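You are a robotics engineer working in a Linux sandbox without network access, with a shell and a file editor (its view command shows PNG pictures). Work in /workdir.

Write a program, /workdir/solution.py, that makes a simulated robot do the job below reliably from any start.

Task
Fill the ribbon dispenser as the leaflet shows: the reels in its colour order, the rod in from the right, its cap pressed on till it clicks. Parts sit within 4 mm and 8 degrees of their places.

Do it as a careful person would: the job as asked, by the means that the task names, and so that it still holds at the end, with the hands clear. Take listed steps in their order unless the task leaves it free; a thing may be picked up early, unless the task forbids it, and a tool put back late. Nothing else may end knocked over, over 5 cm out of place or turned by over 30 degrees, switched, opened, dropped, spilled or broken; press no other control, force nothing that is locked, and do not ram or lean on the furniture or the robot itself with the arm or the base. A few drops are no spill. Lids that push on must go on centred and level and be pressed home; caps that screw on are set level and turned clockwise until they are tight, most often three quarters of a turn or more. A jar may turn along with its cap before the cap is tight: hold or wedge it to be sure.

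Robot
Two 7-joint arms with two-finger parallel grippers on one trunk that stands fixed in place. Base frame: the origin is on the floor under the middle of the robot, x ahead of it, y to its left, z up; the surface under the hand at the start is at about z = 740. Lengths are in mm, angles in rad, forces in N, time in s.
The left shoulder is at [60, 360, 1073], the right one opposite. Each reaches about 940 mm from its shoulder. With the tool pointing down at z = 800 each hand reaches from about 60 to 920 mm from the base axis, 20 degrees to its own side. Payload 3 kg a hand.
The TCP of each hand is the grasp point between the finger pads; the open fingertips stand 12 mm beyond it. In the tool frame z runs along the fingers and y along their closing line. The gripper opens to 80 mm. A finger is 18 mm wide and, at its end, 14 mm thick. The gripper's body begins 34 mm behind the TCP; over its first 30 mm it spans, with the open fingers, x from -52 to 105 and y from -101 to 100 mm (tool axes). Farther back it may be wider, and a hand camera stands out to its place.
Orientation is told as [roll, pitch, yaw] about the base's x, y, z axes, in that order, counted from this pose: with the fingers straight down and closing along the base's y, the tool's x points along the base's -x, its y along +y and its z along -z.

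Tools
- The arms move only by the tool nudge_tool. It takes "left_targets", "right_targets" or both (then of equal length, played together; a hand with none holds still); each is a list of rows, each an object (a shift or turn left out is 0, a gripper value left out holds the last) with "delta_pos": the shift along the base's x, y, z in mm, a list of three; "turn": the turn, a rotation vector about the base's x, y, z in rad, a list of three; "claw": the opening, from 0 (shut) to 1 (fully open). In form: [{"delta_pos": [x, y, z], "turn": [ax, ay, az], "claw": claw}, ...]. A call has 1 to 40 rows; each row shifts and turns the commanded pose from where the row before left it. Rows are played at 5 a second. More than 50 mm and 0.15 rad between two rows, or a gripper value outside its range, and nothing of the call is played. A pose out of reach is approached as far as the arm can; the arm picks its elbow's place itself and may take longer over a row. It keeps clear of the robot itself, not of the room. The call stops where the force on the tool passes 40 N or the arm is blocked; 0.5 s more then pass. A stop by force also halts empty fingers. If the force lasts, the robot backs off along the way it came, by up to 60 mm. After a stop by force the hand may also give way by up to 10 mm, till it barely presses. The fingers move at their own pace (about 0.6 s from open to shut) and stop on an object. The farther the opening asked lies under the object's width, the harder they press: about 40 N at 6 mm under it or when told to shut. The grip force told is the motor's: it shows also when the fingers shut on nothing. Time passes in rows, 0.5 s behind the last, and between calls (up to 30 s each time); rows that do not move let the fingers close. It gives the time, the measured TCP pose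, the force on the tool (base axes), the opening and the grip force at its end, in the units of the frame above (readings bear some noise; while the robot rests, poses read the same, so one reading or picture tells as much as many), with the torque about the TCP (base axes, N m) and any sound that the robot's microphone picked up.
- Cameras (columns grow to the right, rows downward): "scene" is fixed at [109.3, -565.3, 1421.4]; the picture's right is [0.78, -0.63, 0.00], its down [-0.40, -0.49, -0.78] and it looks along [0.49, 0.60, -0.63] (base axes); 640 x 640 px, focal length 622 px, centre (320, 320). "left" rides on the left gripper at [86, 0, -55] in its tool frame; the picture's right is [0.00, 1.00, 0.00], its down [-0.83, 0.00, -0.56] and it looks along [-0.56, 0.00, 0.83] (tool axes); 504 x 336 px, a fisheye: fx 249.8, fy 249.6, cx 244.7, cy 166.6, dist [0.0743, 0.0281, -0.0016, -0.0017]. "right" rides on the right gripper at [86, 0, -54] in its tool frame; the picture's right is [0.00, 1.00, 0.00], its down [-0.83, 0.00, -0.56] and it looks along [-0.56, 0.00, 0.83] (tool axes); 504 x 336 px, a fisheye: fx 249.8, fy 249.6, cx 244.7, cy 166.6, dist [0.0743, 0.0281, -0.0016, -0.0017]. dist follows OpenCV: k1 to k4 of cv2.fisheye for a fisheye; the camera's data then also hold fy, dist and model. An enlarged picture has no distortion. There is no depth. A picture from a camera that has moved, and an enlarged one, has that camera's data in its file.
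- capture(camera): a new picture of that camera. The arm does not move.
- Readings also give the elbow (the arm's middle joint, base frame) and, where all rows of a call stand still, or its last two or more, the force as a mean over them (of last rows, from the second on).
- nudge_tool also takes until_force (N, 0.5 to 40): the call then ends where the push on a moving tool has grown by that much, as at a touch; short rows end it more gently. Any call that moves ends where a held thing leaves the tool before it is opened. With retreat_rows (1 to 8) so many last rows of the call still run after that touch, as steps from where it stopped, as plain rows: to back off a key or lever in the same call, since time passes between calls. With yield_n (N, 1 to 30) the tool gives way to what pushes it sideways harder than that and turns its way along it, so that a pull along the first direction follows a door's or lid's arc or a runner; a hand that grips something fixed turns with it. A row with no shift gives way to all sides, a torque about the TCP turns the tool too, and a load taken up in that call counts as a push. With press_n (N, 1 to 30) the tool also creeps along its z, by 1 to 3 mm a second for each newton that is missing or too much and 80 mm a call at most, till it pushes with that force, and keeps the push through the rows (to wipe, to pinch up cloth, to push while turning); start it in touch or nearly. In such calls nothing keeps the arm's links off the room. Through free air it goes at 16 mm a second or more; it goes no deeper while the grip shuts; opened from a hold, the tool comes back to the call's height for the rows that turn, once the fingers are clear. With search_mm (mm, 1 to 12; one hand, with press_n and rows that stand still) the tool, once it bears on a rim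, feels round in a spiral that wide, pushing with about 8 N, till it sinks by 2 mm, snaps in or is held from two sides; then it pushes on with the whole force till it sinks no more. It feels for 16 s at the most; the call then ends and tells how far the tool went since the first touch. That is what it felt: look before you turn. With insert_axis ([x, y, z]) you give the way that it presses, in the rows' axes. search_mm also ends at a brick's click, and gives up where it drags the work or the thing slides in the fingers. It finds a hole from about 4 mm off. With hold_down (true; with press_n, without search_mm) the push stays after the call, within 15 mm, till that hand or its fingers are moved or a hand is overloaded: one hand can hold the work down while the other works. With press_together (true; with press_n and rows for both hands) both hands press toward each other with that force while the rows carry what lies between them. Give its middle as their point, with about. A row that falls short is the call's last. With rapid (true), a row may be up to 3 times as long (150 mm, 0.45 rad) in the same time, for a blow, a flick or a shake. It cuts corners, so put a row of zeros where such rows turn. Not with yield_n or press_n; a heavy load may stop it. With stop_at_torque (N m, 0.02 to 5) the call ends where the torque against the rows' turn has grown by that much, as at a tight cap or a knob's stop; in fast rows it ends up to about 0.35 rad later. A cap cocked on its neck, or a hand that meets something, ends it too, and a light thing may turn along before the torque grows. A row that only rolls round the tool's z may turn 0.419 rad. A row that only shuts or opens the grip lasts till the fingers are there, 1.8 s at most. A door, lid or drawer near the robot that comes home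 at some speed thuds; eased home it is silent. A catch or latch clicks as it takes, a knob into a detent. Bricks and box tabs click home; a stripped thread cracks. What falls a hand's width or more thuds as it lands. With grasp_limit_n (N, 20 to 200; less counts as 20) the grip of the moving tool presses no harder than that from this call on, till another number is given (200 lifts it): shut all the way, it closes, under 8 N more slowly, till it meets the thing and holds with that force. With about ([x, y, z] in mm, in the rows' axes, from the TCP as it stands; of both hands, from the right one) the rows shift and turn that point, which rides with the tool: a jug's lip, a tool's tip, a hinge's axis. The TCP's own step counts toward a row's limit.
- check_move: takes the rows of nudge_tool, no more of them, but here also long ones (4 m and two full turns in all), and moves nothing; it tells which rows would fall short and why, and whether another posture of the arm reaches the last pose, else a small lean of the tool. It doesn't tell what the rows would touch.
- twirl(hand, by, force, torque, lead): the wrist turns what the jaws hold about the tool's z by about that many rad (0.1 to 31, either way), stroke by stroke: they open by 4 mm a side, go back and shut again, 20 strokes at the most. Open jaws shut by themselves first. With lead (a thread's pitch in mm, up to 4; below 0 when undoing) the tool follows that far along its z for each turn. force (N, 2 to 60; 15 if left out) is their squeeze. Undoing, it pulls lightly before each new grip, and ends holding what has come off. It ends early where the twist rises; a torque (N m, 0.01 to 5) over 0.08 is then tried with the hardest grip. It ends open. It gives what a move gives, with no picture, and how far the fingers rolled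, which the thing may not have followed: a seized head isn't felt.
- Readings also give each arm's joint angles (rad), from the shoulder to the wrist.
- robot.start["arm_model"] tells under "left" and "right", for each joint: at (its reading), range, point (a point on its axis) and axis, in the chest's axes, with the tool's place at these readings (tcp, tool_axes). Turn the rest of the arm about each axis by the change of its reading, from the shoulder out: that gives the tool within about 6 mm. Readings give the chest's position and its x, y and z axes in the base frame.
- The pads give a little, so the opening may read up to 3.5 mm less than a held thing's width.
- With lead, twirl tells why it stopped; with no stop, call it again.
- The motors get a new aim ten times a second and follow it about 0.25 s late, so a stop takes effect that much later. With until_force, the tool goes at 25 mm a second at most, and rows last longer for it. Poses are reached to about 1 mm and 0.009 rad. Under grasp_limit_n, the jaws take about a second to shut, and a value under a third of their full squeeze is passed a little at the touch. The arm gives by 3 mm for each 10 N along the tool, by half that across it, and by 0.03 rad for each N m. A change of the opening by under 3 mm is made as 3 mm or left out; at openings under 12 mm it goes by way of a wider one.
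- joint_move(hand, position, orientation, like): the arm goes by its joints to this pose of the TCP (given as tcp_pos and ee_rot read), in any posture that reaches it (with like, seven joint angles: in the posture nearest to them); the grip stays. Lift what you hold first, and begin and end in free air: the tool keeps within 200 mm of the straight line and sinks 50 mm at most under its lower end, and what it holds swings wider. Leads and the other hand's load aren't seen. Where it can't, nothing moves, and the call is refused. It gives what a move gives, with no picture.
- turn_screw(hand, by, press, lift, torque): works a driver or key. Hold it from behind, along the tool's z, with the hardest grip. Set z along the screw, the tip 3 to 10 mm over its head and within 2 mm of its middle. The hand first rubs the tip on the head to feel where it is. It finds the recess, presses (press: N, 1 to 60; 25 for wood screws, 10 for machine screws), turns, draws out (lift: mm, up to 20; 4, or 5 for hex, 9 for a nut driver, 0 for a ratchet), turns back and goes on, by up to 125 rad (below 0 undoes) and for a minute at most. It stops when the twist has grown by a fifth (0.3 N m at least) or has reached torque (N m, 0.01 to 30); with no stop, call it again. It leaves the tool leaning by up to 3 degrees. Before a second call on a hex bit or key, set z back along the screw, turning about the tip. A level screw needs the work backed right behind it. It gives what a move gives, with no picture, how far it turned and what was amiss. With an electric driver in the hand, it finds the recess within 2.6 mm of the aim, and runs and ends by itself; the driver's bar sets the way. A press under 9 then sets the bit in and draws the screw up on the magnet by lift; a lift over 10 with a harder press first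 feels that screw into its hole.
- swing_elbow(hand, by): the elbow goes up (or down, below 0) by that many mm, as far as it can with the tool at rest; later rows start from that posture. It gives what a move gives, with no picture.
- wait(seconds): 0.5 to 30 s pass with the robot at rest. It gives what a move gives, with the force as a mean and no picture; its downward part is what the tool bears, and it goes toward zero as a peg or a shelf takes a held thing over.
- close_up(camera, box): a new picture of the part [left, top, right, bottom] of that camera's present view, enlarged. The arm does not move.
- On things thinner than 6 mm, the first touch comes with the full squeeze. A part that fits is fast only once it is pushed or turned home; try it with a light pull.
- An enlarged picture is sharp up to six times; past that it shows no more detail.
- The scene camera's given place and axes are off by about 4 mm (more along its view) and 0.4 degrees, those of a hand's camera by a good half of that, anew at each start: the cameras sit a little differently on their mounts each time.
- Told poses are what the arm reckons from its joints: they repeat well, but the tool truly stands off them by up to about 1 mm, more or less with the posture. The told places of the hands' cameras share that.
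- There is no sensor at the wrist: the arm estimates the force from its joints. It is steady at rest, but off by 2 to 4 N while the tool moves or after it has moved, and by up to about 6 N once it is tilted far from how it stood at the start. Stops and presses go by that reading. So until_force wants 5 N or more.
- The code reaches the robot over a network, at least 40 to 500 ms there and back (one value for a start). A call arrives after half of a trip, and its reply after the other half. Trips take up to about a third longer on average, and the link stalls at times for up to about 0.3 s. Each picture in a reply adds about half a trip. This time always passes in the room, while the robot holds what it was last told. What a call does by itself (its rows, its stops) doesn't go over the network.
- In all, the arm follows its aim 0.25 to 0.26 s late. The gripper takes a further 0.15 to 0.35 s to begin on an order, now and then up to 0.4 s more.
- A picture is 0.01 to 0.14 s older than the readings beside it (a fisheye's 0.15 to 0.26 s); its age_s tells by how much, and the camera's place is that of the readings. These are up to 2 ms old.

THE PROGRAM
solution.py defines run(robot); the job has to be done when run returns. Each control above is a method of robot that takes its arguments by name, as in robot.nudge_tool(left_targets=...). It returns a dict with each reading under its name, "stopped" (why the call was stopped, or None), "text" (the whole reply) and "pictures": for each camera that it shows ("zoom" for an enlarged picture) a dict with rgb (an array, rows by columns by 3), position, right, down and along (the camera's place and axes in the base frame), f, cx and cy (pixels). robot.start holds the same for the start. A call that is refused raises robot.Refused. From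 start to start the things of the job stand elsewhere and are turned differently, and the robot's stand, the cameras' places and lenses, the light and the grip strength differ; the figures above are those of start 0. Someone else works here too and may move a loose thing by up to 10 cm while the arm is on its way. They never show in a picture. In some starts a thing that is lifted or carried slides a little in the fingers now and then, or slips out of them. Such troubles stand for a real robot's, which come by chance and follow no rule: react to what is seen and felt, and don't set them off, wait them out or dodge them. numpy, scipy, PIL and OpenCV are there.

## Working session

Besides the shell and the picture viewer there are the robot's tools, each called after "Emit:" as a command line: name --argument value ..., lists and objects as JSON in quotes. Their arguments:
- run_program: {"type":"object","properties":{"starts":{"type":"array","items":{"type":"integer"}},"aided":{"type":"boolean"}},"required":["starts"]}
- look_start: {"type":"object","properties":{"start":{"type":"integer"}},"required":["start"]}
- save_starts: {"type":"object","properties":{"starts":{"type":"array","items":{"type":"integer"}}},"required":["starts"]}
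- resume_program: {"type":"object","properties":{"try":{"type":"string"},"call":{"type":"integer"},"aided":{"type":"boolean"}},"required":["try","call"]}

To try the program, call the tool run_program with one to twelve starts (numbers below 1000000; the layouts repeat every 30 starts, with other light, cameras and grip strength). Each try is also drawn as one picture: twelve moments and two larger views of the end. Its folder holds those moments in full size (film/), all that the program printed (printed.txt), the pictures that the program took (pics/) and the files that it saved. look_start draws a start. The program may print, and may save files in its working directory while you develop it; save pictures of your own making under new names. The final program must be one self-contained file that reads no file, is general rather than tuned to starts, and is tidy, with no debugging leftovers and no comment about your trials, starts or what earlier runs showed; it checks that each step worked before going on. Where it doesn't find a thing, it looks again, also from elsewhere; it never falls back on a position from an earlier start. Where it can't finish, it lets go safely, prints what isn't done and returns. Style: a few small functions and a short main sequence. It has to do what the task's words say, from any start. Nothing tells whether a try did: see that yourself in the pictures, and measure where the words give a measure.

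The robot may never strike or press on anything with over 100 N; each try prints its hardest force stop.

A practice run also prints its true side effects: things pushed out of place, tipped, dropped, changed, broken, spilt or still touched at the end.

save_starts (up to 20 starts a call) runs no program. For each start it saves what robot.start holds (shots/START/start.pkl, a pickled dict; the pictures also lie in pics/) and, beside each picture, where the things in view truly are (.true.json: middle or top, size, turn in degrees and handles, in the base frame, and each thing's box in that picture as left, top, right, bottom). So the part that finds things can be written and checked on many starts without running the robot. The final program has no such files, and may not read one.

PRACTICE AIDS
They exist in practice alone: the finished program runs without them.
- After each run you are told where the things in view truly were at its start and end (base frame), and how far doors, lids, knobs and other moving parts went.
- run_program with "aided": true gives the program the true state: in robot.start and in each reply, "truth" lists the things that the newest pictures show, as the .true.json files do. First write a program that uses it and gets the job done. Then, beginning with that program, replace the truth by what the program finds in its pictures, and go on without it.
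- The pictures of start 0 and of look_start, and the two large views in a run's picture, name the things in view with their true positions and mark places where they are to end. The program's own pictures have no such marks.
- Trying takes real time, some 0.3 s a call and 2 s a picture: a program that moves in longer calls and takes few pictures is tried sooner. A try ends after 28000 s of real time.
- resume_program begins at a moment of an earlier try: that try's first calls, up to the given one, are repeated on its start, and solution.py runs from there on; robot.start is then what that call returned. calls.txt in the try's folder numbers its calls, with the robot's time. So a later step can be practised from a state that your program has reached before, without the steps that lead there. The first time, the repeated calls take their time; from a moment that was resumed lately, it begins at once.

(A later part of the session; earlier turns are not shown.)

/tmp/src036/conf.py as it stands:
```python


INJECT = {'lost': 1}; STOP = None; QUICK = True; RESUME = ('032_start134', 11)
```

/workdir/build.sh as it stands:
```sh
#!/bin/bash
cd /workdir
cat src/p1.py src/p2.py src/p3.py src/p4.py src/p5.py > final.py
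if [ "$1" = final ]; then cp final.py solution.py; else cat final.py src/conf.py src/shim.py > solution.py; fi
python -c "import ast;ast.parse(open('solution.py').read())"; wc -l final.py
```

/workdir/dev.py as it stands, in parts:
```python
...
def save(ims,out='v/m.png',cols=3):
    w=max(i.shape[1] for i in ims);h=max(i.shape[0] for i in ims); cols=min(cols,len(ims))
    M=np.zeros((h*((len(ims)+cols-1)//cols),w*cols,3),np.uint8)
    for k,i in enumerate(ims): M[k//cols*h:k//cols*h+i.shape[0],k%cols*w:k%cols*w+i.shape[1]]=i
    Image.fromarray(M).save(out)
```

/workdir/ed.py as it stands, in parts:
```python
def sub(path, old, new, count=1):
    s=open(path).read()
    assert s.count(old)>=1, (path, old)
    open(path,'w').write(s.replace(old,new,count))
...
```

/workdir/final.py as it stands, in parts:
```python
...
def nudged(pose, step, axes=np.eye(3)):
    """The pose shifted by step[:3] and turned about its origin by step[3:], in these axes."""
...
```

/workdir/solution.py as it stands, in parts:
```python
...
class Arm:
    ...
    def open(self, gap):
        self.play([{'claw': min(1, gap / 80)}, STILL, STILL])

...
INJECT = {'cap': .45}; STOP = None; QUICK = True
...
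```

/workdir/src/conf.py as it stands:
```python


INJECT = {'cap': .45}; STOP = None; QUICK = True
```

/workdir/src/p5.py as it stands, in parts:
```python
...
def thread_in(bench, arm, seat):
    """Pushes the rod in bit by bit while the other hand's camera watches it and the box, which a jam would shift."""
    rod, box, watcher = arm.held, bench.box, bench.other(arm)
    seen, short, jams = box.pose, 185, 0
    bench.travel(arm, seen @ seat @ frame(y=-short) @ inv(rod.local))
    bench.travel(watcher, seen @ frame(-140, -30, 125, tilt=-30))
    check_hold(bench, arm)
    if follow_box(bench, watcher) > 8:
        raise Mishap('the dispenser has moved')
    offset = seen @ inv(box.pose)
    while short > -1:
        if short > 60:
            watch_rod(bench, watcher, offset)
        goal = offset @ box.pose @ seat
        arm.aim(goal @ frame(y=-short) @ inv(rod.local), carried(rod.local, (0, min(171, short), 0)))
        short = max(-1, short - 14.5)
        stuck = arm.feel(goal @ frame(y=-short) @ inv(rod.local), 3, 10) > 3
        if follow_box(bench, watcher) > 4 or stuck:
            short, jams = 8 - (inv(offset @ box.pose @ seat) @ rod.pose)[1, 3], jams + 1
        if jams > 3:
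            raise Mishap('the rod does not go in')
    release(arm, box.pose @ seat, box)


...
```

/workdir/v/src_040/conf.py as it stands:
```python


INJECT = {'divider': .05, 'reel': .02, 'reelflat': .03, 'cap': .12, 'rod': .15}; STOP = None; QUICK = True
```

```bash
cd /workdir && grep -h "mount" runs/041_start322/log.txt | cut -c1-200; awk -F'[[ ]' '$2>=528 && $2<=585' runs/041_start322/log.txt | cut -c1-210; python3 ov.py 041_start322 534 549 550 551
```

```text
[29 t42 cpu2] mount left [ 0.  -2.5 -0.8 -0.   0.1 -0.1] grey [74.  76.1 78.8] box [710.2  24.5 748.   -0.    0.    0. ]
[47 t71 cpu2] mount right [-0.1  2.3 -2.3 -0.1  0.1 -0.1] grey [79.9 82.2 84.7] box [709.9  25.4 748.   -0.5   0.    0. ]
[530 t986 cpu68] locate dispenser
[531 t986 cpu68] watch left ok pic 531 dispenser white q 0.85 at [710.1  25.  748.5   0.1  -0.1  -0. ] moved 0.4 err [0.1 0.  0.5] (y-90.0 t0)
[531 t986 cpu68] locate pink reel
[532 t986 cpu68] watch left ok pic 532 reel pink q 0.79 at [707.6 -30.4 783.    0.    4.5  -0.1] moved 2.8 err [-0.4 -0.4  1. ] (y0.0 t90)
[532 t986 cpu68] SEATED pink reel [ -0. -55.  34.   0.  -0.   0.] apart 0.0
[534 t991 cpu69] untwist left [0.541, 0.597, 0.098, 1.431, -0.33, 0.852, 0.803] [-0.133, -0.183, -0.005, 2.419, -0.002, 0.904, -0.138] None
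[535 t991 cpu69] PLAN rod right hand [ 584.8 -261.3  765.1  -90.2   45.    -0.3] to [710.4 -67.1 784.5 -89.9  45.    0. ] final w 22
[537 t998 cpu69] watch right ok pic 537 dispenser white q 0.94 at [708.7  25.9 749.9   0.1   0.1  -0. ] moved 1.6 err [-1.3  0.9  1.9] (y-90.0 t0)
[540 t1004 cpu69] watch right ok pic 540 rod wood q 0.91 at [ 585.7 -252.2  764.6   -0.     0.2    0.4] moved 3.0 err [0.7 1.8 1.1] (y-87.0 t90)
[541 t1005 cpu69]   aim [ 0.   0.5 -0.1] [-0.1 -0.   0.1]
[542 t1009 cpu69]   feel left 0.0 [ 0.7  0.6 -0.2] F [ 0.5 -2.5  1.3]
[545 t1013 cpu69]   aim [-0.1 -0.1  0.2] [ 0.  -0.4  0.1]
[546 t1015 cpu69] took rod gap 20.8 [ 585.4 -260.2  766.8  -90.2   44.6   -0.1]
[549 t1023 cpu69] hold pic 549 rod wood q 0.85 at [ 709.7 -242.9  784.7   -0.3    0.2   -0. ] moved 0.9 err [1.1 1.1 0.7] (y3.0 t90)
[549 t1023 cpu69]   grip [ -0.3  -8.    1.8 -89.8  44.6   0.2] gap 20.8
[550 t1023 cpu69] watch left ok pic 550 dispenser white q 0.85 at [711.3  24.9 748.3   0.2  -0.    0. ] moved 2.8 err [ 1.3 -0.1  0.3] (y-90.0 t0)
[551 t1023 cpu69] rod pic 551 rod wood q 0.44 at [ 712.9 -245.4  783.1   -0.1    0.2   -0.1] moved 1.5 err [ 4.1 -1.4 -1.1] (y4.0 t90)
[555 t1029 cpu69]   aim [ 0.5 -0.3  1. ] [0.3 0.1 0. ]
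[556 t1031 cpu69]   feel left 0.0 [-0.2 -0.3 -0.4] F [ 0.  -1.1  2.1]
[557 t1031 cpu69] watch left ok pic 557 dispenser white q 0.85 at [711.4  24.9 748.3   0.2  -0.    0. ] moved 0.1 err [ 1.4 -0.1  0.3] (y-90.0 t0)
[558 t1031 cpu69] rod pic 558 rod wood q 0.45 at [ 712.  -230.7  782.     0.4    0.2   -0.1] moved 0.7 err [ 3.4 -0.7 -0.2] (y6.0 t90)
[561 t1036 cpu69]   aim [ 0.  -0.1 -0.1] [-0.1  0.1  0.4]
[562 t1038 cpu69]   feel left 0.0 [-0.  -0.   0.3] F [ 0.  -0.3  0.9]
[563 t1038 cpu69] watch left ok pic 563 dispenser white q 0.86 at [710.2  25.8 748.3  -0.6  -0.1   0.1] moved 2.3 err [ 1.2 -0.3  0.3] (y-91.0 t0)
[564 t1038 cpu69] rod pic 564 rod wood q 0.59 at [ 712.4 -214.4  782.6    0.4   -0.2   -0.1] moved 0.8 err [ 3.8  1.6 -0.6] (y8.0 t90)
[568 t1044 cpu69]   aim [0.1 0.5 0. ] [-0.5  0.2 -0.2]
[569 t1046 cpu69]   feel left 0.0 [-0.4 -0.7 -0.3] F [-0.3 -1.1  1.5]
[570 t1046 cpu69] watch left ok pic 570 dispenser white q 0.87 at [708.3  26.  748.3  -2.1  -0.    0.1] moved 4.0 err [ 1.2 -0.1  0.3] (y-92.0 t0)
[571 t1046 cpu69] rod pic 571 rod wood q 0.59 at [ 707.5 -200.2  782.2   -0.2    0.    -0.1] moved 1.1 err [ 3.8  1.8 -1. ] (y8.0 t90)
[575 t1052 cpu69]   aim [-0.7  0.8  0.3] [-0.  -0.3 -0. ]
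[576 t1054 cpu69]   feel left 0.0 [-0.6 -0.1  0.8] F [ 0.  -0.5 -0.3]
[577 t1054 cpu69] watch left ok pic 577 dispenser white q 0.88 at [706.5  26.3 748.3  -3.3  -0.    0.1] moved 3.4 err [1.5 0.3 0.3] (y-93.0 t0)
[578 t1054 cpu69] rod pic 578 rod wood q 0.60 at [ 699.9 -185.5  782.9   -2.2   -0.3   -0.5] moved 1.7 err [ 4.1  1.5 -0.9] (y47.0 t91)
[579 t1056 cpu69]   aim [ 0.3 -0.3  0.1] [ 0.  -0.1  0.2]
[580 t1058 cpu69]   feel left 0.0 [-0.7  0.2 -0.4] F [-0.2 -0.3  0.4]
[581 t1058 cpu69] watch left ok pic 581 dispenser white q 0.87 at [705.2  26.7 748.3  -4.4  -0.    0. ] moved 2.7 err [ 2.2 -0.3  0.3] (y-94.0 t0)
[582 t1058 cpu69] rod pic 582 rod wood q 0.60 at [ 694.4 -169.7  782.3   -3.2    0.2   -0. ] moved 0.5 err [ 4.   1.2 -0.7] (y-3.0 t90)Traceback (most recent call last):
  File "/workdir/ov.py", line 24, in <module>
    if not ff: ims.append(load(picfile(run,n))['rgb']); continue
                               ~~~~~~~^^^^^^^
  File "/workdir/ov.py", line 11, in picfile
    return files[calls.index(n)]
                 ~~~~~~~~~~~^^^
ValueError: 534 is not in list
```

```bash
cd /workdir && python3 - <<'E'
from ed import sub
sub('src/p5.py','''            short, jams = 8 - (inv(offset @ box.pose @ seat) @ rod.pose)[1, 3], jams + 1
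''','''            short, jams = 8 - (inv(offset @ box.pose @ seat) @ rod.pose)[1, 3], jams + 1
        else:  # If the rod has edged the hole aside, following the hole would drag the box on and on.
            offset = nudged(offset, goal[:3, 0] * (inv(offset @ box.pose @ seat) @ goal)[0, 3])
''')
E
printf "\n\nINJECT = {}; STOP = None; QUICK = True\n" > src/conf.py && ./build.sh && sed -n '/^def thread_in/,/^def squeeze/p' final.py
```

```text
1269 final.py
def thread_in(bench, arm, seat):
    """Pushes the rod in bit by bit while the other hand's camera watches it and the box, which a jam would shift."""
    rod, box, watcher = arm.held, bench.box, bench.other(arm)
    seen, short, jams = box.pose, 185, 0
    bench.travel(arm, seen @ seat @ frame(y=-short) @ inv(rod.local))
    bench.travel(watcher, seen @ frame(-140, -30, 125, tilt=-30))
    check_hold(bench, arm)
    if follow_box(bench, watcher) > 8:
        raise Mishap('the dispenser has moved')
    offset = seen @ inv(box.pose)
    while short > -1:
        if short > 60:
            watch_rod(bench, watcher, offset)
        goal = offset @ box.pose @ seat
        arm.aim(goal @ frame(y=-short) @ inv(rod.local), carried(rod.local, (0, min(171, short), 0)))
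        short = max(-1, short - 14.5)
        stuck = arm.feel(goal @ frame(y=-short) @ inv(rod.local), 3, 10) > 3
        if follow_box(bench, watcher) > 4 or stuck:
            short, jams = 8 - (inv(offset @ box.pose @ seat) @ rod.pose)[1, 3], jams + 1
        else:  # If the rod has edged the hole aside, following the hole would drag the box on and on.
            offset = nudged(offset, goal[:3, 0] * (inv(offset @ box.pose @ seat) @ goal)[0, 3])
        if jams > 3:
            raise Mishap('the rod does not go in')
    release(arm, box.pose @ seat, box)


def squeeze(bench, step):
```

Emit:
run_program --starts '[322,332,335,338]' --aided true

```text
start 322: the program ran to its end; ended at 1076 s after 625 calls; force stops 0; side effects: none; picture: runs/042_start322/film.png
truly, at the start (base frame, mm): divider middle [585.0, 305.0, 771.0], turned -90.0 degrees; divider middle [585.0, 263.0, 771.0], turned -90.0 degrees; divider middle [585.0, 221.0, 771.0], turned -90.0 degrees; divider middle [585.0, 179.0, 771.0], turned -90.0 degrees; ribbon reel middle [753.0, -243.0, 758.0], turned 24.0 degrees; ribbon reel middle [751.0, 189.0, 758.0], turned 167.0 degrees; ribbon reel middle [630.0, 371.0, 758.0], turned 20.0 degrees; ribbon reel middle [770.0, -153.0, 758.0], turned -57.0 degrees; ribbon reel middle [775.0, 295.0, 758.0], turned -90.0 degrees; wooden rod middle [585.0, -173.0, 764.0], turned -87.0 degrees; end cap middle [522.0, 38.0, 757.0], turned 129.0 degrees; ribbon dispenser board middle [670.0, 25.0, 752.0], turned -90.0 degrees; ribbon dispenser middle [710.0, 25.0, 775.0], turned -90.0 degrees
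truly, at the end (base frame, mm): divider middle [710.0, -16.0, 777.0], turned -91.0 degrees; divider middle [711.0, 12.0, 777.0], turned -91.0 degrees; divider middle [711.0, 39.0, 777.0], turned -91.0 degrees; divider middle [711.0, 67.0, 777.0], turned -91.0 degrees; ribbon reel middle [711.0, 81.0, 782.0], turned -1.0 degrees; ribbon reel middle [712.0, 54.0, 782.0], turned 0.0 degrees; ribbon reel middle [711.0, 26.0, 782.0], turned 0.0 degrees; ribbon reel middle [710.0, -2.0, 782.0], turned 179.0 degrees; ribbon reel middle [710.0, -29.0, 782.0], turned -1.0 degrees; wooden rod middle [711.0, 22.0, 781.0], turned 0.0 degrees; end cap middle [712.0, 110.0, 781.0], turned 179.0 degrees
Mishap: the pink reel has moved
The dispenser is filled: red, yellow, green, blue, pink

start 332: the program ran to its end; ended at 1047 s after 682 calls; force stops 0; side effects: none; picture: runs/042_start332/film.png
truly, at the start (base frame, mm): divider middle [535.0, 305.0, 771.0], turned -90.0 degrees; divider middle [535.0, 263.0, 771.0], turned -90.0 degrees; divider middle [535.0, 221.0, 771.0], turned -90.0 degrees; divider middle [535.0, 179.0, 771.0], turned -90.0 degrees; ribbon reel middle [735.0, -245.0, 758.0], turned -90.0 degrees; ribbon reel middle [727.0, 281.0, 758.0], turned 73.0 degrees; ribbon reel middle [654.0, 373.0, 758.0], turned 113.0 degrees; ribbon reel middle [699.0, -160.0, 758.0], turned 178.0 degrees; ribbon reel middle [747.0, 369.0, 758.0], turned 18.0 degrees; wooden rod middle [535.0, -173.0, 764.0], turned -86.0 degrees; end cap middle [598.0, 140.0, 757.0], turned -74.0 degrees; ribbon dispenser middle [660.0, 25.0, 775.0], turned -90.0 degrees; ribbon dispenser board middle [620.0, 25.0, 752.0], turned -90.0 degrees
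truly, at the end (base frame, mm): divider middle [661.0, -15.0, 777.0], turned -90.0 degrees; divider middle [661.0, 12.0, 777.0], turned -90.0 degrees; divider middle [662.0, 40.0, 777.0], turned -90.0 degrees; divider middle [662.0, 67.0, 777.0], turned -90.0 degrees; ribbon reel middle [661.0, 83.0, 782.0], turned 180.0 degrees; ribbon reel middle [659.0, 52.0, 782.0], turned -180.0 degrees; ribbon reel middle [661.0, 26.0, 782.0], turned 180.0 degrees; ribbon reel middle [662.0, -1.0, 782.0], turned 0.0 degrees; ribbon reel middle [661.0, -29.0, 782.0], turned 0.0 degrees; wooden rod middle [661.0, 23.0, 781.0], turned 67.0 degrees; end cap middle [661.0, 111.0, 781.0], turned 0.0 degrees
Mishap: the divider slipped from the fingers
The dispenser is filled: red, yellow, green, blue, pink

start 335: the program ran to its end; ended at 953 s after 564 calls; force stops 0; side effects: none; picture: runs/042_start335/film.png
truly, at the start (base frame, mm): divider middle [385.0, 355.0, 771.0], turned -90.0 degrees; divider middle [385.0, 313.0, 771.0], turned -90.0 degrees; divider middle [385.0, 271.0, 771.0], turned -90.0 degrees; divider middle [385.0, 229.0, 771.0], turned -90.0 degrees; ribbon reel middle [585.0, -195.0, 758.0], turned -90.0 degrees; ribbon reel middle [612.0, 143.0, 758.0], turned -179.0 degrees; ribbon reel middle [478.0, 224.0, 758.0], turned -121.0 degrees; ribbon reel middle [611.0, -119.0, 758.0], turned -95.0 degrees; ribbon reel middle [575.0, 345.0, 758.0], turned -90.0 degrees; wooden rod middle [385.0, -123.0, 764.0], turned -85.0 degrees; end cap middle [377.0, 7.0, 757.0], turned 145.0 degrees; ribbon dispenser leaflet middle [785.0, 32.0, 873.0], turned -90.0 degrees; ribbon dispenser middle [510.0, 75.0, 775.0], turned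 -90.0 degrees; ribbon dispenser board middle [470.0, 75.0, 752.0], turned -90.0 degrees
truly, at the end (base frame, mm): divider middle [512.0, 35.0, 777.0], turned -90.0 degrees; divider middle [512.0, 62.0, 777.0], turned -90.0 degrees; divider middle [512.0, 90.0, 777.0], turned -90.0 degrees; divider middle [511.0, 117.0, 777.0], turned -90.0 degrees; ribbon reel middle [510.0, 131.0, 782.0], turned 180.0 degrees; ribbon reel middle [513.0, 104.0, 782.0], turned 0.0 degrees; ribbon reel middle [513.0, 76.0, 782.0], turned 0.0 degrees; ribbon reel middle [511.0, 49.0, 782.0], turned -180.0 degrees; ribbon reel middle [510.0, 21.0, 782.0], turned 0.0 degrees; wooden rod middle [512.0, 73.0, 781.0], turned 83.0 degrees; end cap middle [512.0, 161.0, 781.0], turned -180.0 degrees
The dispenser is filled: red, yellow, green, blue, pink

start 338: the program ran to its end; ended at 930 s after 567 calls; force stops 0; side effects: none; picture: runs/042_start338/film.png
truly, at the start (base frame, mm): divider middle [435.0, 155.0, 771.0], turned -90.0 degrees; divider middle [435.0, 113.0, 771.0], turned -90.0 degrees; divider middle [435.0, 71.0, 771.0], turned -90.0 degrees; divider middle [435.0, 29.0, 771.0], turned -90.0 degrees; ribbon reel middle [654.0, -369.0, 758.0], turned 94.0 degrees; ribbon reel middle [643.0, 57.0, 758.0], turned 74.0 degrees; ribbon reel middle [528.0, 155.0, 758.0], turned -25.0 degrees; ribbon reel middle [635.0, -295.0, 758.0], turned -90.0 degrees; ribbon reel middle [634.0, 187.0, 758.0], turned 82.0 degrees; wooden rod middle [435.0, -323.0, 764.0], turned -85.0 degrees; end cap middle [483.0, -6.0, 757.0], turned 82.0 degrees; ribbon dispenser middle [560.0, -125.0, 775.0], turned -90.0 degrees; ribbon dispenser board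 middle [520.0, -125.0, 752.0], turned -90.0 degrees; ribbon dispenser leaflet middle [825.0, -172.0, 873.0], turned -96.0 degrees
truly, at the end (base frame, mm): divider middle [561.0, -166.0, 777.0], turned -90.0 degrees; divider middle [561.0, -139.0, 777.0], turned -90.0 degrees; divider middle [561.0, -111.0, 777.0], turned -90.0 degrees; divider middle [561.0, -84.0, 777.0], turned -89.0 degrees; ribbon reel middle [562.0, -71.0, 782.0], turned 0.0 degrees; ribbon reel middle [560.0, -97.0, 782.0], turned -180.0 degrees; ribbon reel middle [559.0, -125.0, 782.0], turned 0.0 degrees; ribbon reel middle [562.0, -152.0, 782.0], turned 0.0 degrees; ribbon reel middle [559.0, -180.0, 782.0], turned -180.0 degrees; wooden rod middle [561.0, -128.0, 781.0], turned 72.0 degrees; end cap middle [561.0, -40.0, 781.0], turned 180.0 degrees
The dispenser is filled: red, yellow, green, blue, pink
```

```bash
cd /workdir && ./build.sh final && md5sum solution.py && grep -c "shim\|INJECT\|truth\|open('" solution.py; awk 'length>120' solution.py | wc -l; python3 -m pyflakes solution.py 2>&1 | head
```

```text
1269 final.py
7dfdedd73db477eb181ef421ce021e3e  solution.py
0
0
python3.13: No module named pyflakes
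```

Emit:
run_program --starts '[420,421,422,423,424,425,426,427,428,429]'

```text
start 420: the program ran to its end; ended at 949 s after 559 calls; force stops 0; side effects: none; picture: runs/043_start420/film.png
truly, at the start (base frame, mm): divider middle [535.0, 255.0, 771.0], turned -90.0 degrees; divider middle [535.0, 213.0, 771.0], turned -90.0 degrees; divider middle [535.0, 171.0, 771.0], turned -90.0 degrees; divider middle [535.0, 129.0, 771.0], turned -90.0 degrees; ribbon reel middle [741.0, -283.0, 758.0], turned 152.0 degrees; ribbon reel middle [745.0, 142.0, 758.0], turned 136.0 degrees; ribbon reel middle [635.0, 235.0, 758.0], turned -90.0 degrees; ribbon reel middle [713.0, -182.0, 758.0], turned -3.0 degrees; ribbon reel middle [742.0, 267.0, 758.0], turned -56.0 degrees; wooden rod middle [535.0, -223.0, 764.0], turned -86.0 degrees; end cap middle [615.0, -134.0, 757.0], turned 65.0 degrees; ribbon dispenser middle [660.0, -25.0, 775.0], turned -90.0 degrees; ribbon dispenser board middle [620.0, -25.0, 752.0], turned -90.0 degrees; ribbon dispenser leaflet middle [935.0, 20.0, 873.0], turned -89.0 degrees
truly, at the end (base frame, mm): divider middle [662.0, -66.0, 777.0], turned -90.0 degrees; divider middle [661.0, -38.0, 777.0], turned -90.0 degrees; divider middle [661.0, -11.0, 777.0], turned -90.0 degrees; divider middle [661.0, 17.0, 777.0], turned -90.0 degrees; ribbon reel middle [660.0, 31.0, 782.0], turned 1.0 degrees; ribbon reel middle [662.0, 4.0, 782.0], turned -180.0 degrees; ribbon reel middle [662.0, -24.0, 782.0], turned 0.0 degrees; ribbon reel middle [660.0, -52.0, 782.0], turned 180.0 degrees; ribbon reel middle [660.0, -79.0, 782.0], turned -1.0 degrees; wooden rod middle [661.0, -28.0, 781.0], turned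 0.0 degrees; end cap middle [661.0, 60.0, 781.0], turned -180.0 degrees
The dispenser is filled: red, yellow, green, blue, pink

start 421: the program ran to its end; ended at 945 s after 565 calls; force stops 0; side effects: none; picture: runs/043_start421/film.png
truly, at the start (base frame, mm): divider middle [485.0, 355.0, 771.0], turned -90.0 degrees; divider middle [485.0, 313.0, 771.0], turned -90.0 degrees; divider middle [485.0, 271.0, 771.0], turned -90.0 degrees; divider middle [485.0, 229.0, 771.0], turned -90.0 degrees; ribbon reel middle [646.0, -183.0, 758.0], turned 111.0 degrees; ribbon reel middle [681.0, 266.0, 758.0], turned -109.0 degrees; ribbon reel middle [549.0, 420.0, 758.0], turned 140.0 degrees; ribbon reel middle [642.0, -84.0, 758.0], turned 56.0 degrees; ribbon reel middle [682.0, 358.0, 758.0], turned -151.0 degrees; wooden rod middle [485.0, -123.0, 764.0], turned -87.0 degrees; end cap middle [466.0, 96.0, 757.0], turned -112.0 degrees; ribbon dispenser middle [610.0, 75.0, 775.0], turned -90.0 degrees; ribbon dispenser board middle [570.0, 75.0, 752.0], turned -90.0 degrees; ribbon dispenser leaflet middle [890.0, 29.0, 873.0], turned -95.0 degrees
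truly, at the end (base frame, mm): divider middle [613.0, 35.0, 777.0], turned -89.0 degrees; divider middle [612.0, 62.0, 777.0], turned -89.0 degrees; divider middle [612.0, 90.0, 777.0], turned -89.0 degrees; divider middle [610.0, 117.0, 777.0], turned -89.0 degrees; ribbon reel middle [609.0, 132.0, 782.0], turned 1.0 degrees; ribbon reel middle [611.0, 104.0, 782.0], turned 2.0 degrees; ribbon reel middle [612.0, 76.0, 782.0], turned 1.0 degrees; ribbon reel middle [611.0, 50.0, 782.0], turned 2.0 degrees; ribbon reel middle [611.0, 22.0, 782.0], turned 1.0 degrees; wooden rod middle [612.0, 73.0, 781.0], turned -179.0 degrees; end cap middle [610.0, 161.0, 781.0], turned 1.0 degrees
The dispenser is filled: red, yellow, green, blue, pink

start 422: the program ran to its end; ended at 935 s after 571 calls; force stops 0; side effects: none; picture: runs/043_start422/film.png
truly, at the start (base frame, mm): divider middle [535.0, 305.0, 771.0], turned -90.0 degrees; divider middle [535.0, 263.0, 771.0], turned -90.0 degrees; divider middle [535.0, 221.0, 771.0], turned -90.0 degrees; divider middle [535.0, 179.0, 771.0], turned -90.0 degrees; ribbon reel middle [735.0, -245.0, 758.0], turned -90.0 degrees; ribbon reel middle [727.0, 281.0, 758.0], turned 73.0 degrees; ribbon reel middle [654.0, 373.0, 758.0], turned 113.0 degrees; ribbon reel middle [699.0, -160.0, 758.0], turned 178.0 degrees; ribbon reel middle [747.0, 369.0, 758.0], turned 18.0 degrees; wooden rod middle [535.0, -173.0, 764.0], turned -86.0 degrees; end cap middle [598.0, 140.0, 757.0], turned -74.0 degrees; ribbon dispenser board middle [620.0, 25.0, 752.0], turned -90.0 degrees; ribbon dispenser middle [660.0, 25.0, 775.0], turned -90.0 degrees
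truly, at the end (base frame, mm): divider middle [661.0, -16.0, 777.0], turned -90.0 degrees; divider middle [661.0, 12.0, 777.0], turned -90.0 degrees; divider middle [661.0, 39.0, 777.0], turned -90.0 degrees; divider middle [661.0, 67.0, 777.0], turned -90.0 degrees; ribbon reel middle [660.0, 80.0, 782.0], turned -180.0 degrees; ribbon reel middle [662.0, 52.0, 782.0], turned -180.0 degrees; ribbon reel middle [662.0, 26.0, 782.0], turned 0.0 degrees; ribbon reel middle [660.0, -1.0, 782.0], turned 0.0 degrees; ribbon reel middle [661.0, -29.0, 782.0], turned 180.0 degrees; wooden rod middle [661.0, 23.0, 781.0], turned 66.0 degrees; end cap middle [661.0, 110.0, 781.0], turned 0.0 degrees
The dispenser is filled: red, yellow, green, blue, pink

start 423: the program ran to its end; ended at 1038 s after 651 calls; force stops 0; side effects: none; picture: runs/043_start423/film.png
truly, at the start (base frame, mm): divider middle [585.0, 255.0, 771.0], turned -90.0 degrees; divider middle [585.0, 213.0, 771.0], turned -90.0 degrees; divider middle [585.0, 171.0, 771.0], turned -90.0 degrees; divider middle [585.0, 129.0, 771.0], turned -90.0 degrees; ribbon reel middle [785.0, -295.0, 758.0], turned -90.0 degrees; ribbon reel middle [754.0, 155.0, 758.0], turned 103.0 degrees; ribbon reel middle [701.0, 332.0, 757.0], turned -95.0 degrees; ribbon reel middle [756.0, -187.0, 758.0], turned -122.0 degrees; ribbon reel middle [815.0, 278.0, 758.0], turned 95.0 degrees; wooden rod middle [585.0, -223.0, 764.0], turned -86.0 degrees; end cap middle [552.0, 52.0, 757.0], turned 130.0 degrees; ribbon dispenser middle [710.0, -25.0, 775.0], turned -90.0 degrees; ribbon dispenser board middle [670.0, -25.0, 752.0], turned -90.0 degrees; ribbon dispenser leaflet middle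 [993.0, -7.0, 873.0], turned -98.0 degrees
truly, at the end (base frame, mm): divider middle [711.0, -68.0, 777.0], turned -91.0 degrees; divider middle [711.0, -41.0, 777.0], turned -91.0 degrees; divider middle [712.0, -13.0, 777.0], turned -91.0 degrees; divider middle [713.0, 15.0, 777.0], turned -91.0 degrees; ribbon reel middle [711.0, 30.0, 782.0], turned 179.0 degrees; ribbon reel middle [711.0, 1.0, 782.0], turned 179.0 degrees; ribbon reel middle [712.0, -27.0, 782.0], turned 179.0 degrees; ribbon reel middle [711.0, -54.0, 782.0], turned 179.0 degrees; ribbon reel middle [709.0, -83.0, 782.0], turned 179.0 degrees; wooden rod middle [712.0, -30.0, 781.0], turned 98.0 degrees; end cap middle [713.0, 58.0, 781.0], turned 179.0 degrees
Mishap: the cap has moved
Mishap: the cap has moved
The dispenser is filled: red, yellow, green, blue, pink

start 424: the program ran to its end; ended at 1086 s after 603 calls; force stops 0; side effects: none; picture: runs/043_start424/film.png
truly, at the start (base frame, mm): divider middle [435.0, 305.0, 771.0], turned -90.0 degrees; divider middle [435.0, 263.0, 771.0], turned -90.0 degrees; divider middle [435.0, 221.0, 771.0], turned -90.0 degrees; divider middle [435.0, 179.0, 771.0], turned -90.0 degrees; ribbon reel middle [635.0, -245.0, 758.0], turned -90.0 degrees; ribbon reel middle [625.0, 195.0, 758.0], turned -90.0 degrees; ribbon reel middle [535.0, 285.0, 758.0], turned -90.0 degrees; ribbon reel middle [605.0, -102.0, 758.0], turned 38.0 degrees; ribbon reel middle [625.0, 295.0, 758.0], turned -90.0 degrees; wooden rod middle [435.0, -173.0, 764.0], turned -86.0 degrees; end cap middle [389.0, -23.0, 757.0], turned -177.0 degrees; ribbon dispenser middle [560.0, 25.0, 775.0], turned -90.0 degrees; ribbon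 dispenser board middle [520.0, 25.0, 752.0], turned -90.0 degrees
truly, at the end (base frame, mm): divider middle [561.0, -15.0, 777.0], turned -90.0 degrees; divider middle [561.0, 13.0, 777.0], turned -90.0 degrees; divider middle [561.0, 40.0, 777.0], turned -90.0 degrees; divider middle [562.0, 68.0, 777.0], turned -90.0 degrees; ribbon reel middle [560.0, 82.0, 782.0], turned 180.0 degrees; ribbon reel middle [560.0, 53.0, 782.0], turned 0.0 degrees; ribbon reel middle [560.0, 27.0, 782.0], turned 0.0 degrees; ribbon reel middle [562.0, -1.0, 782.0], turned 179.0 degrees; ribbon reel middle [560.0, -29.0, 782.0], turned -1.0 degrees; wooden rod middle [561.0, 23.0, 781.0], turned 70.0 degrees; end cap middle [561.0, 110.0, 781.0], turned 0.0 degrees
Mishap: the yellow reel slipped from the fingers
The dispenser is filled: red, yellow, green, blue, pink

start 425: the program ran to its end; ended at 965 s after 572 calls; force stops 0; side effects: none; picture: runs/043_start425/film.png
truly, at the start (base frame, mm): divider middle [385.0, 355.0, 771.0], turned -90.0 degrees; divider middle [385.0, 313.0, 771.0], turned -90.0 degrees; divider middle [385.0, 271.0, 771.0], turned -90.0 degrees; divider middle [385.0, 229.0, 771.0], turned -90.0 degrees; ribbon reel middle [585.0, -195.0, 758.0], turned -90.0 degrees; ribbon reel middle [612.0, 143.0, 758.0], turned -179.0 degrees; ribbon reel middle [478.0, 224.0, 758.0], turned -121.0 degrees; ribbon reel middle [611.0, -119.0, 758.0], turned -95.0 degrees; ribbon reel middle [575.0, 345.0, 758.0], turned -90.0 degrees; wooden rod middle [385.0, -123.0, 764.0], turned -85.0 degrees; end cap middle [377.0, 7.0, 757.0], turned 145.0 degrees; ribbon dispenser middle [510.0, 75.0, 775.0], turned -90.0 degrees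; ribbon dispenser board middle [470.0, 75.0, 752.0], turned -90.0 degrees; ribbon dispenser leaflet middle [785.0, 32.0, 873.0], turned -90.0 degrees
truly, at the end (base frame, mm): divider middle [512.0, 35.0, 777.0], turned -90.0 degrees; divider middle [512.0, 63.0, 777.0], turned -90.0 degrees; divider middle [512.0, 90.0, 777.0], turned -90.0 degrees; divider middle [511.0, 118.0, 777.0], turned -90.0 degrees; ribbon reel middle [510.0, 132.0, 782.0], turned -180.0 degrees; ribbon reel middle [513.0, 104.0, 782.0], turned 0.0 degrees; ribbon reel middle [511.0, 76.0, 782.0], turned 0.0 degrees; ribbon reel middle [511.0, 50.0, 782.0], turned -180.0 degrees; ribbon reel middle [512.0, 21.0, 782.0], turned 0.0 degrees; wooden rod middle [512.0, 74.0, 781.0], turned 159.0 degrees; end cap middle [511.0, 161.0, 781.0], turned -180.0 degrees
The dispenser is filled: red, yellow, green, blue, pink

start 426: the program ran to its end; ended at 957 s after 599 calls; force stops 0; side effects: none; picture: runs/043_start426/film.png
truly, at the start (base frame, mm): divider middle [435.0, 155.0, 771.0], turned -90.0 degrees; divider middle [435.0, 113.0, 771.0], turned -90.0 degrees; divider middle [435.0, 71.0, 771.0], turned -90.0 degrees; divider middle [435.0, 29.0, 771.0], turned -90.0 degrees; ribbon reel middle [635.0, -395.0, 758.0], turned -90.0 degrees; ribbon reel middle [619.0, 10.0, 758.0], turned 104.0 degrees; ribbon reel middle [537.0, 48.0, 758.0], turned 163.0 degrees; ribbon reel middle [618.0, -313.0, 758.0], turned -22.0 degrees; ribbon reel middle [665.0, 199.0, 758.0], turned -141.0 degrees; wooden rod middle [435.0, -323.0, 764.0], turned -86.0 degrees; end cap middle [393.0, -104.0, 757.0], turned 144.0 degrees; ribbon dispenser middle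 [560.0, -125.0, 775.0], turned -90.0 degrees; ribbon dispenser board middle [520.0, -125.0, 752.0], turned -90.0 degrees; ribbon dispenser leaflet middle [807.0, -195.0, 873.0], turned -86.0 degrees
truly, at the end (base frame, mm): divider middle [561.0, -165.0, 777.0], turned -90.0 degrees; divider middle [561.0, -137.0, 777.0], turned -90.0 degrees; divider middle [560.0, -110.0, 777.0], turned -90.0 degrees; divider middle [561.0, -82.0, 777.0], turned -90.0 degrees; ribbon reel middle [559.0, -68.0, 782.0], turned -179.0 degrees; ribbon reel middle [560.0, -96.0, 782.0], turned -179.0 degrees; ribbon reel middle [562.0, -123.0, 782.0], turned 0.0 degrees; ribbon reel middle [561.0, -150.0, 782.0], turned -180.0 degrees; ribbon reel middle [561.0, -177.0, 782.0], turned 0.0 degrees; wooden rod middle [561.0, -126.0, 781.0], turned 63.0 degrees; end cap middle [560.0, -39.0, 781.0], turned -180.0 degrees
Mishap: the blue reel has moved
The dispenser is filled: red, yellow, green, blue, pink

start 427: the program ran to its end; ended at 1181 s after 674 calls; force stops 0; side effects: none; picture: runs/043_start427/film.png
truly, at the start (base frame, mm): divider middle [535.0, 155.0, 771.0], turned -90.0 degrees; divider middle [535.0, 113.0, 771.0], turned -90.0 degrees; divider middle [535.0, 71.0, 771.0], turned -90.0 degrees; divider middle [535.0, 29.0, 771.0], turned -90.0 degrees; ribbon reel middle [735.0, -395.0, 758.0], turned -90.0 degrees; ribbon reel middle [692.0, 34.0, 758.0], turned 25.0 degrees; ribbon reel middle [607.0, 233.0, 756.0], turned -168.0 degrees; ribbon reel middle [709.0, -263.0, 758.0], turned 37.0 degrees; ribbon reel middle [723.0, 215.0, 758.0], turned -105.0 degrees; wooden rod middle [535.0, -323.0, 764.0], turned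 -86.0 degrees; end cap middle [550.0, -64.0, 757.0], turned -153.0 degrees; ribbon dispenser middle [660.0, -125.0, 775.0], turned -90.0 degrees; ribbon dispenser board middle [620.0, -125.0, 752.0], turned -90.0 degrees; ribbon dispenser leaflet middle [949.0, -112.0, 873.0], turned -80.0 degrees
truly, at the end (base frame, mm): divider middle [661.0, -166.0, 777.0], turned -88.0 degrees; divider middle [660.0, -138.0, 777.0], turned -88.0 degrees; divider middle [659.0, -110.0, 777.0], turned -88.0 degrees; divider middle [658.0, -83.0, 777.0], turned -88.0 degrees; ribbon reel middle [656.0, -69.0, 782.0], turned -178.0 degrees; ribbon reel middle [660.0, -97.0, 782.0], turned -178.0 degrees; ribbon reel middle [658.0, -124.0, 782.0], turned -178.0 degrees; ribbon reel middle [661.0, -151.0, 782.0], turned -179.0 degrees; ribbon reel middle [663.0, -179.0, 782.0], turned 2.0 degrees; wooden rod middle [660.0, -127.0, 781.0], turned 69.0 degrees; end cap middle [657.0, -39.0, 781.0], turned 2.0 degrees
Mishap: the red reel has moved
Mishap: the yellow reel slipped from the fingers
Mishap: the green reel slipped from the fingers
The dispenser is filled: red, yellow, green, blue, pink

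start 428: the program ran to its end; ended at 984 s after 565 calls; force stops 0; side effects: none; picture: runs/043_start428/film.png
truly, at the start (base frame, mm): divider middle [435.0, 155.0, 771.0], turned -90.0 degrees; divider middle [435.0, 113.0, 771.0], turned -90.0 degrees; divider middle [435.0, 71.0, 771.0], turned -90.0 degrees; divider middle [435.0, 29.0, 771.0], turned -90.0 degrees; ribbon reel middle [654.0, -369.0, 758.0], turned 94.0 degrees; ribbon reel middle [643.0, 57.0, 758.0], turned 74.0 degrees; ribbon reel middle [528.0, 155.0, 758.0], turned -25.0 degrees; ribbon reel middle [635.0, -295.0, 758.0], turned -90.0 degrees; ribbon reel middle [634.0, 187.0, 758.0], turned 82.0 degrees; wooden rod middle [435.0, -323.0, 764.0], turned -85.0 degrees; end cap middle [483.0, -6.0, 757.0], turned 82.0 degrees; ribbon dispenser middle [560.0, -125.0, 775.0], turned -90.0 degrees; ribbon dispenser board middle [520.0, -125.0, 752.0], turned -90.0 degrees; ribbon dispenser leaflet middle [825.0, -172.0, 873.0], turned -96.0 degrees
truly, at the end (base frame, mm): divider middle [563.0, -166.0, 777.0], turned -90.0 degrees; divider middle [563.0, -138.0, 777.0], turned -90.0 degrees; divider middle [563.0, -111.0, 777.0], turned -90.0 degrees; divider middle [563.0, -83.0, 777.0], turned -90.0 degrees; ribbon reel middle [564.0, -70.0, 782.0], turned 0.0 degrees; ribbon reel middle [560.0, -98.0, 782.0], turned 180.0 degrees; ribbon reel middle [562.0, -125.0, 782.0], turned 0.0 degrees; ribbon reel middle [564.0, -152.0, 782.0], turned 0.0 degrees; ribbon reel middle [564.0, -179.0, 782.0], turned 180.0 degrees; wooden rod middle [562.0, -128.0, 781.0], turned 60.0 degrees; end cap middle [562.0, -40.0, 781.0], turned -180.0 degrees
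The dispenser is filled: red, yellow, green, blue, pink

start 429: the program ran to its end; ended at 881 s after 561 calls; force stops 0; side effects: none; picture: runs/043_start429/film.png
truly, at the start (base frame, mm): divider middle [485.0, 205.0, 771.0], turned -90.0 degrees; divider middle [485.0, 163.0, 771.0], turned -90.0 degrees; divider middle [485.0, 121.0, 771.0], turned -90.0 degrees; divider middle [485.0, 79.0, 771.0], turned -90.0 degrees; ribbon reel middle [830.0, -340.0, 750.0], turned -66.0 degrees; ribbon reel middle [703.0, 68.0, 758.0], turned 85.0 degrees; ribbon reel middle [570.0, 252.0, 758.0], turned -122.0 degrees; ribbon reel middle [659.0, -199.0, 758.0], turned 68.0 degrees; ribbon reel middle [732.0, 253.0, 756.0], turned 29.0 degrees; wooden rod middle [485.0, -273.0, 764.0], turned -87.0 degrees; end cap middle [501.0, -17.0, 757.0], turned -80.0 degrees; ribbon dispenser middle [610.0, -75.0, 775.0], turned -90.0 degrees; ribbon dispenser board middle [570.0, -75.0, 752.0], turned -90.0 degrees
truly, at the end (base frame, mm): divider middle [611.0, -116.0, 777.0], turned -90.0 degrees; divider middle [611.0, -89.0, 777.0], turned -90.0 degrees; divider middle [610.0, -61.0, 777.0], turned -90.0 degrees; divider middle [610.0, -33.0, 777.0], turned -90.0 degrees; ribbon reel middle [611.0, -19.0, 782.0], turned -180.0 degrees; ribbon reel middle [611.0, -46.0, 782.0], turned -180.0 degrees; ribbon reel middle [609.0, -76.0, 782.0], turned 0.0 degrees; ribbon reel middle [611.0, -101.0, 782.0], turned -180.0 degrees; ribbon reel middle [610.0, -130.0, 782.0], turned 180.0 degrees; wooden rod middle [611.0, -79.0, 781.0], turned 66.0 degrees; end cap middle [611.0, 9.0, 781.0], turned 0.0 degrees
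The dispenser is filled: red, yellow, green, blue, pink
```

```bash
cd /workdir && cat > endv2.py <<'E'
"""the last two pictures that each try took: the box and the cap after the press"""
import sys,glob
from PIL import Image, ImageDraw
D=sorted(glob.glob(f'runs/{sys.argv[1]}_start*')); w=190
M=Image.new('RGB',(8*w,((len(D)+3)//4)*w))
for k,d in enumerate(D):
    P=sorted(glob.glob(d+'/pics/*.png'),key=lambda p:int(p.split('/')[-1].split('_')[0]))[-2:]
    for j,p in enumerate(P):
        im=Image.open(p).convert('RGB').resize((w,w)); ImageDraw.Draw(im).text((3,3),d[-3:],fill=(255,255,0)); M.paste(im,((k%4*2+j)*w,k//4*w))
M.save('v/m.png')
E
python3 endv2.py 043
```

```text
(no output)
```

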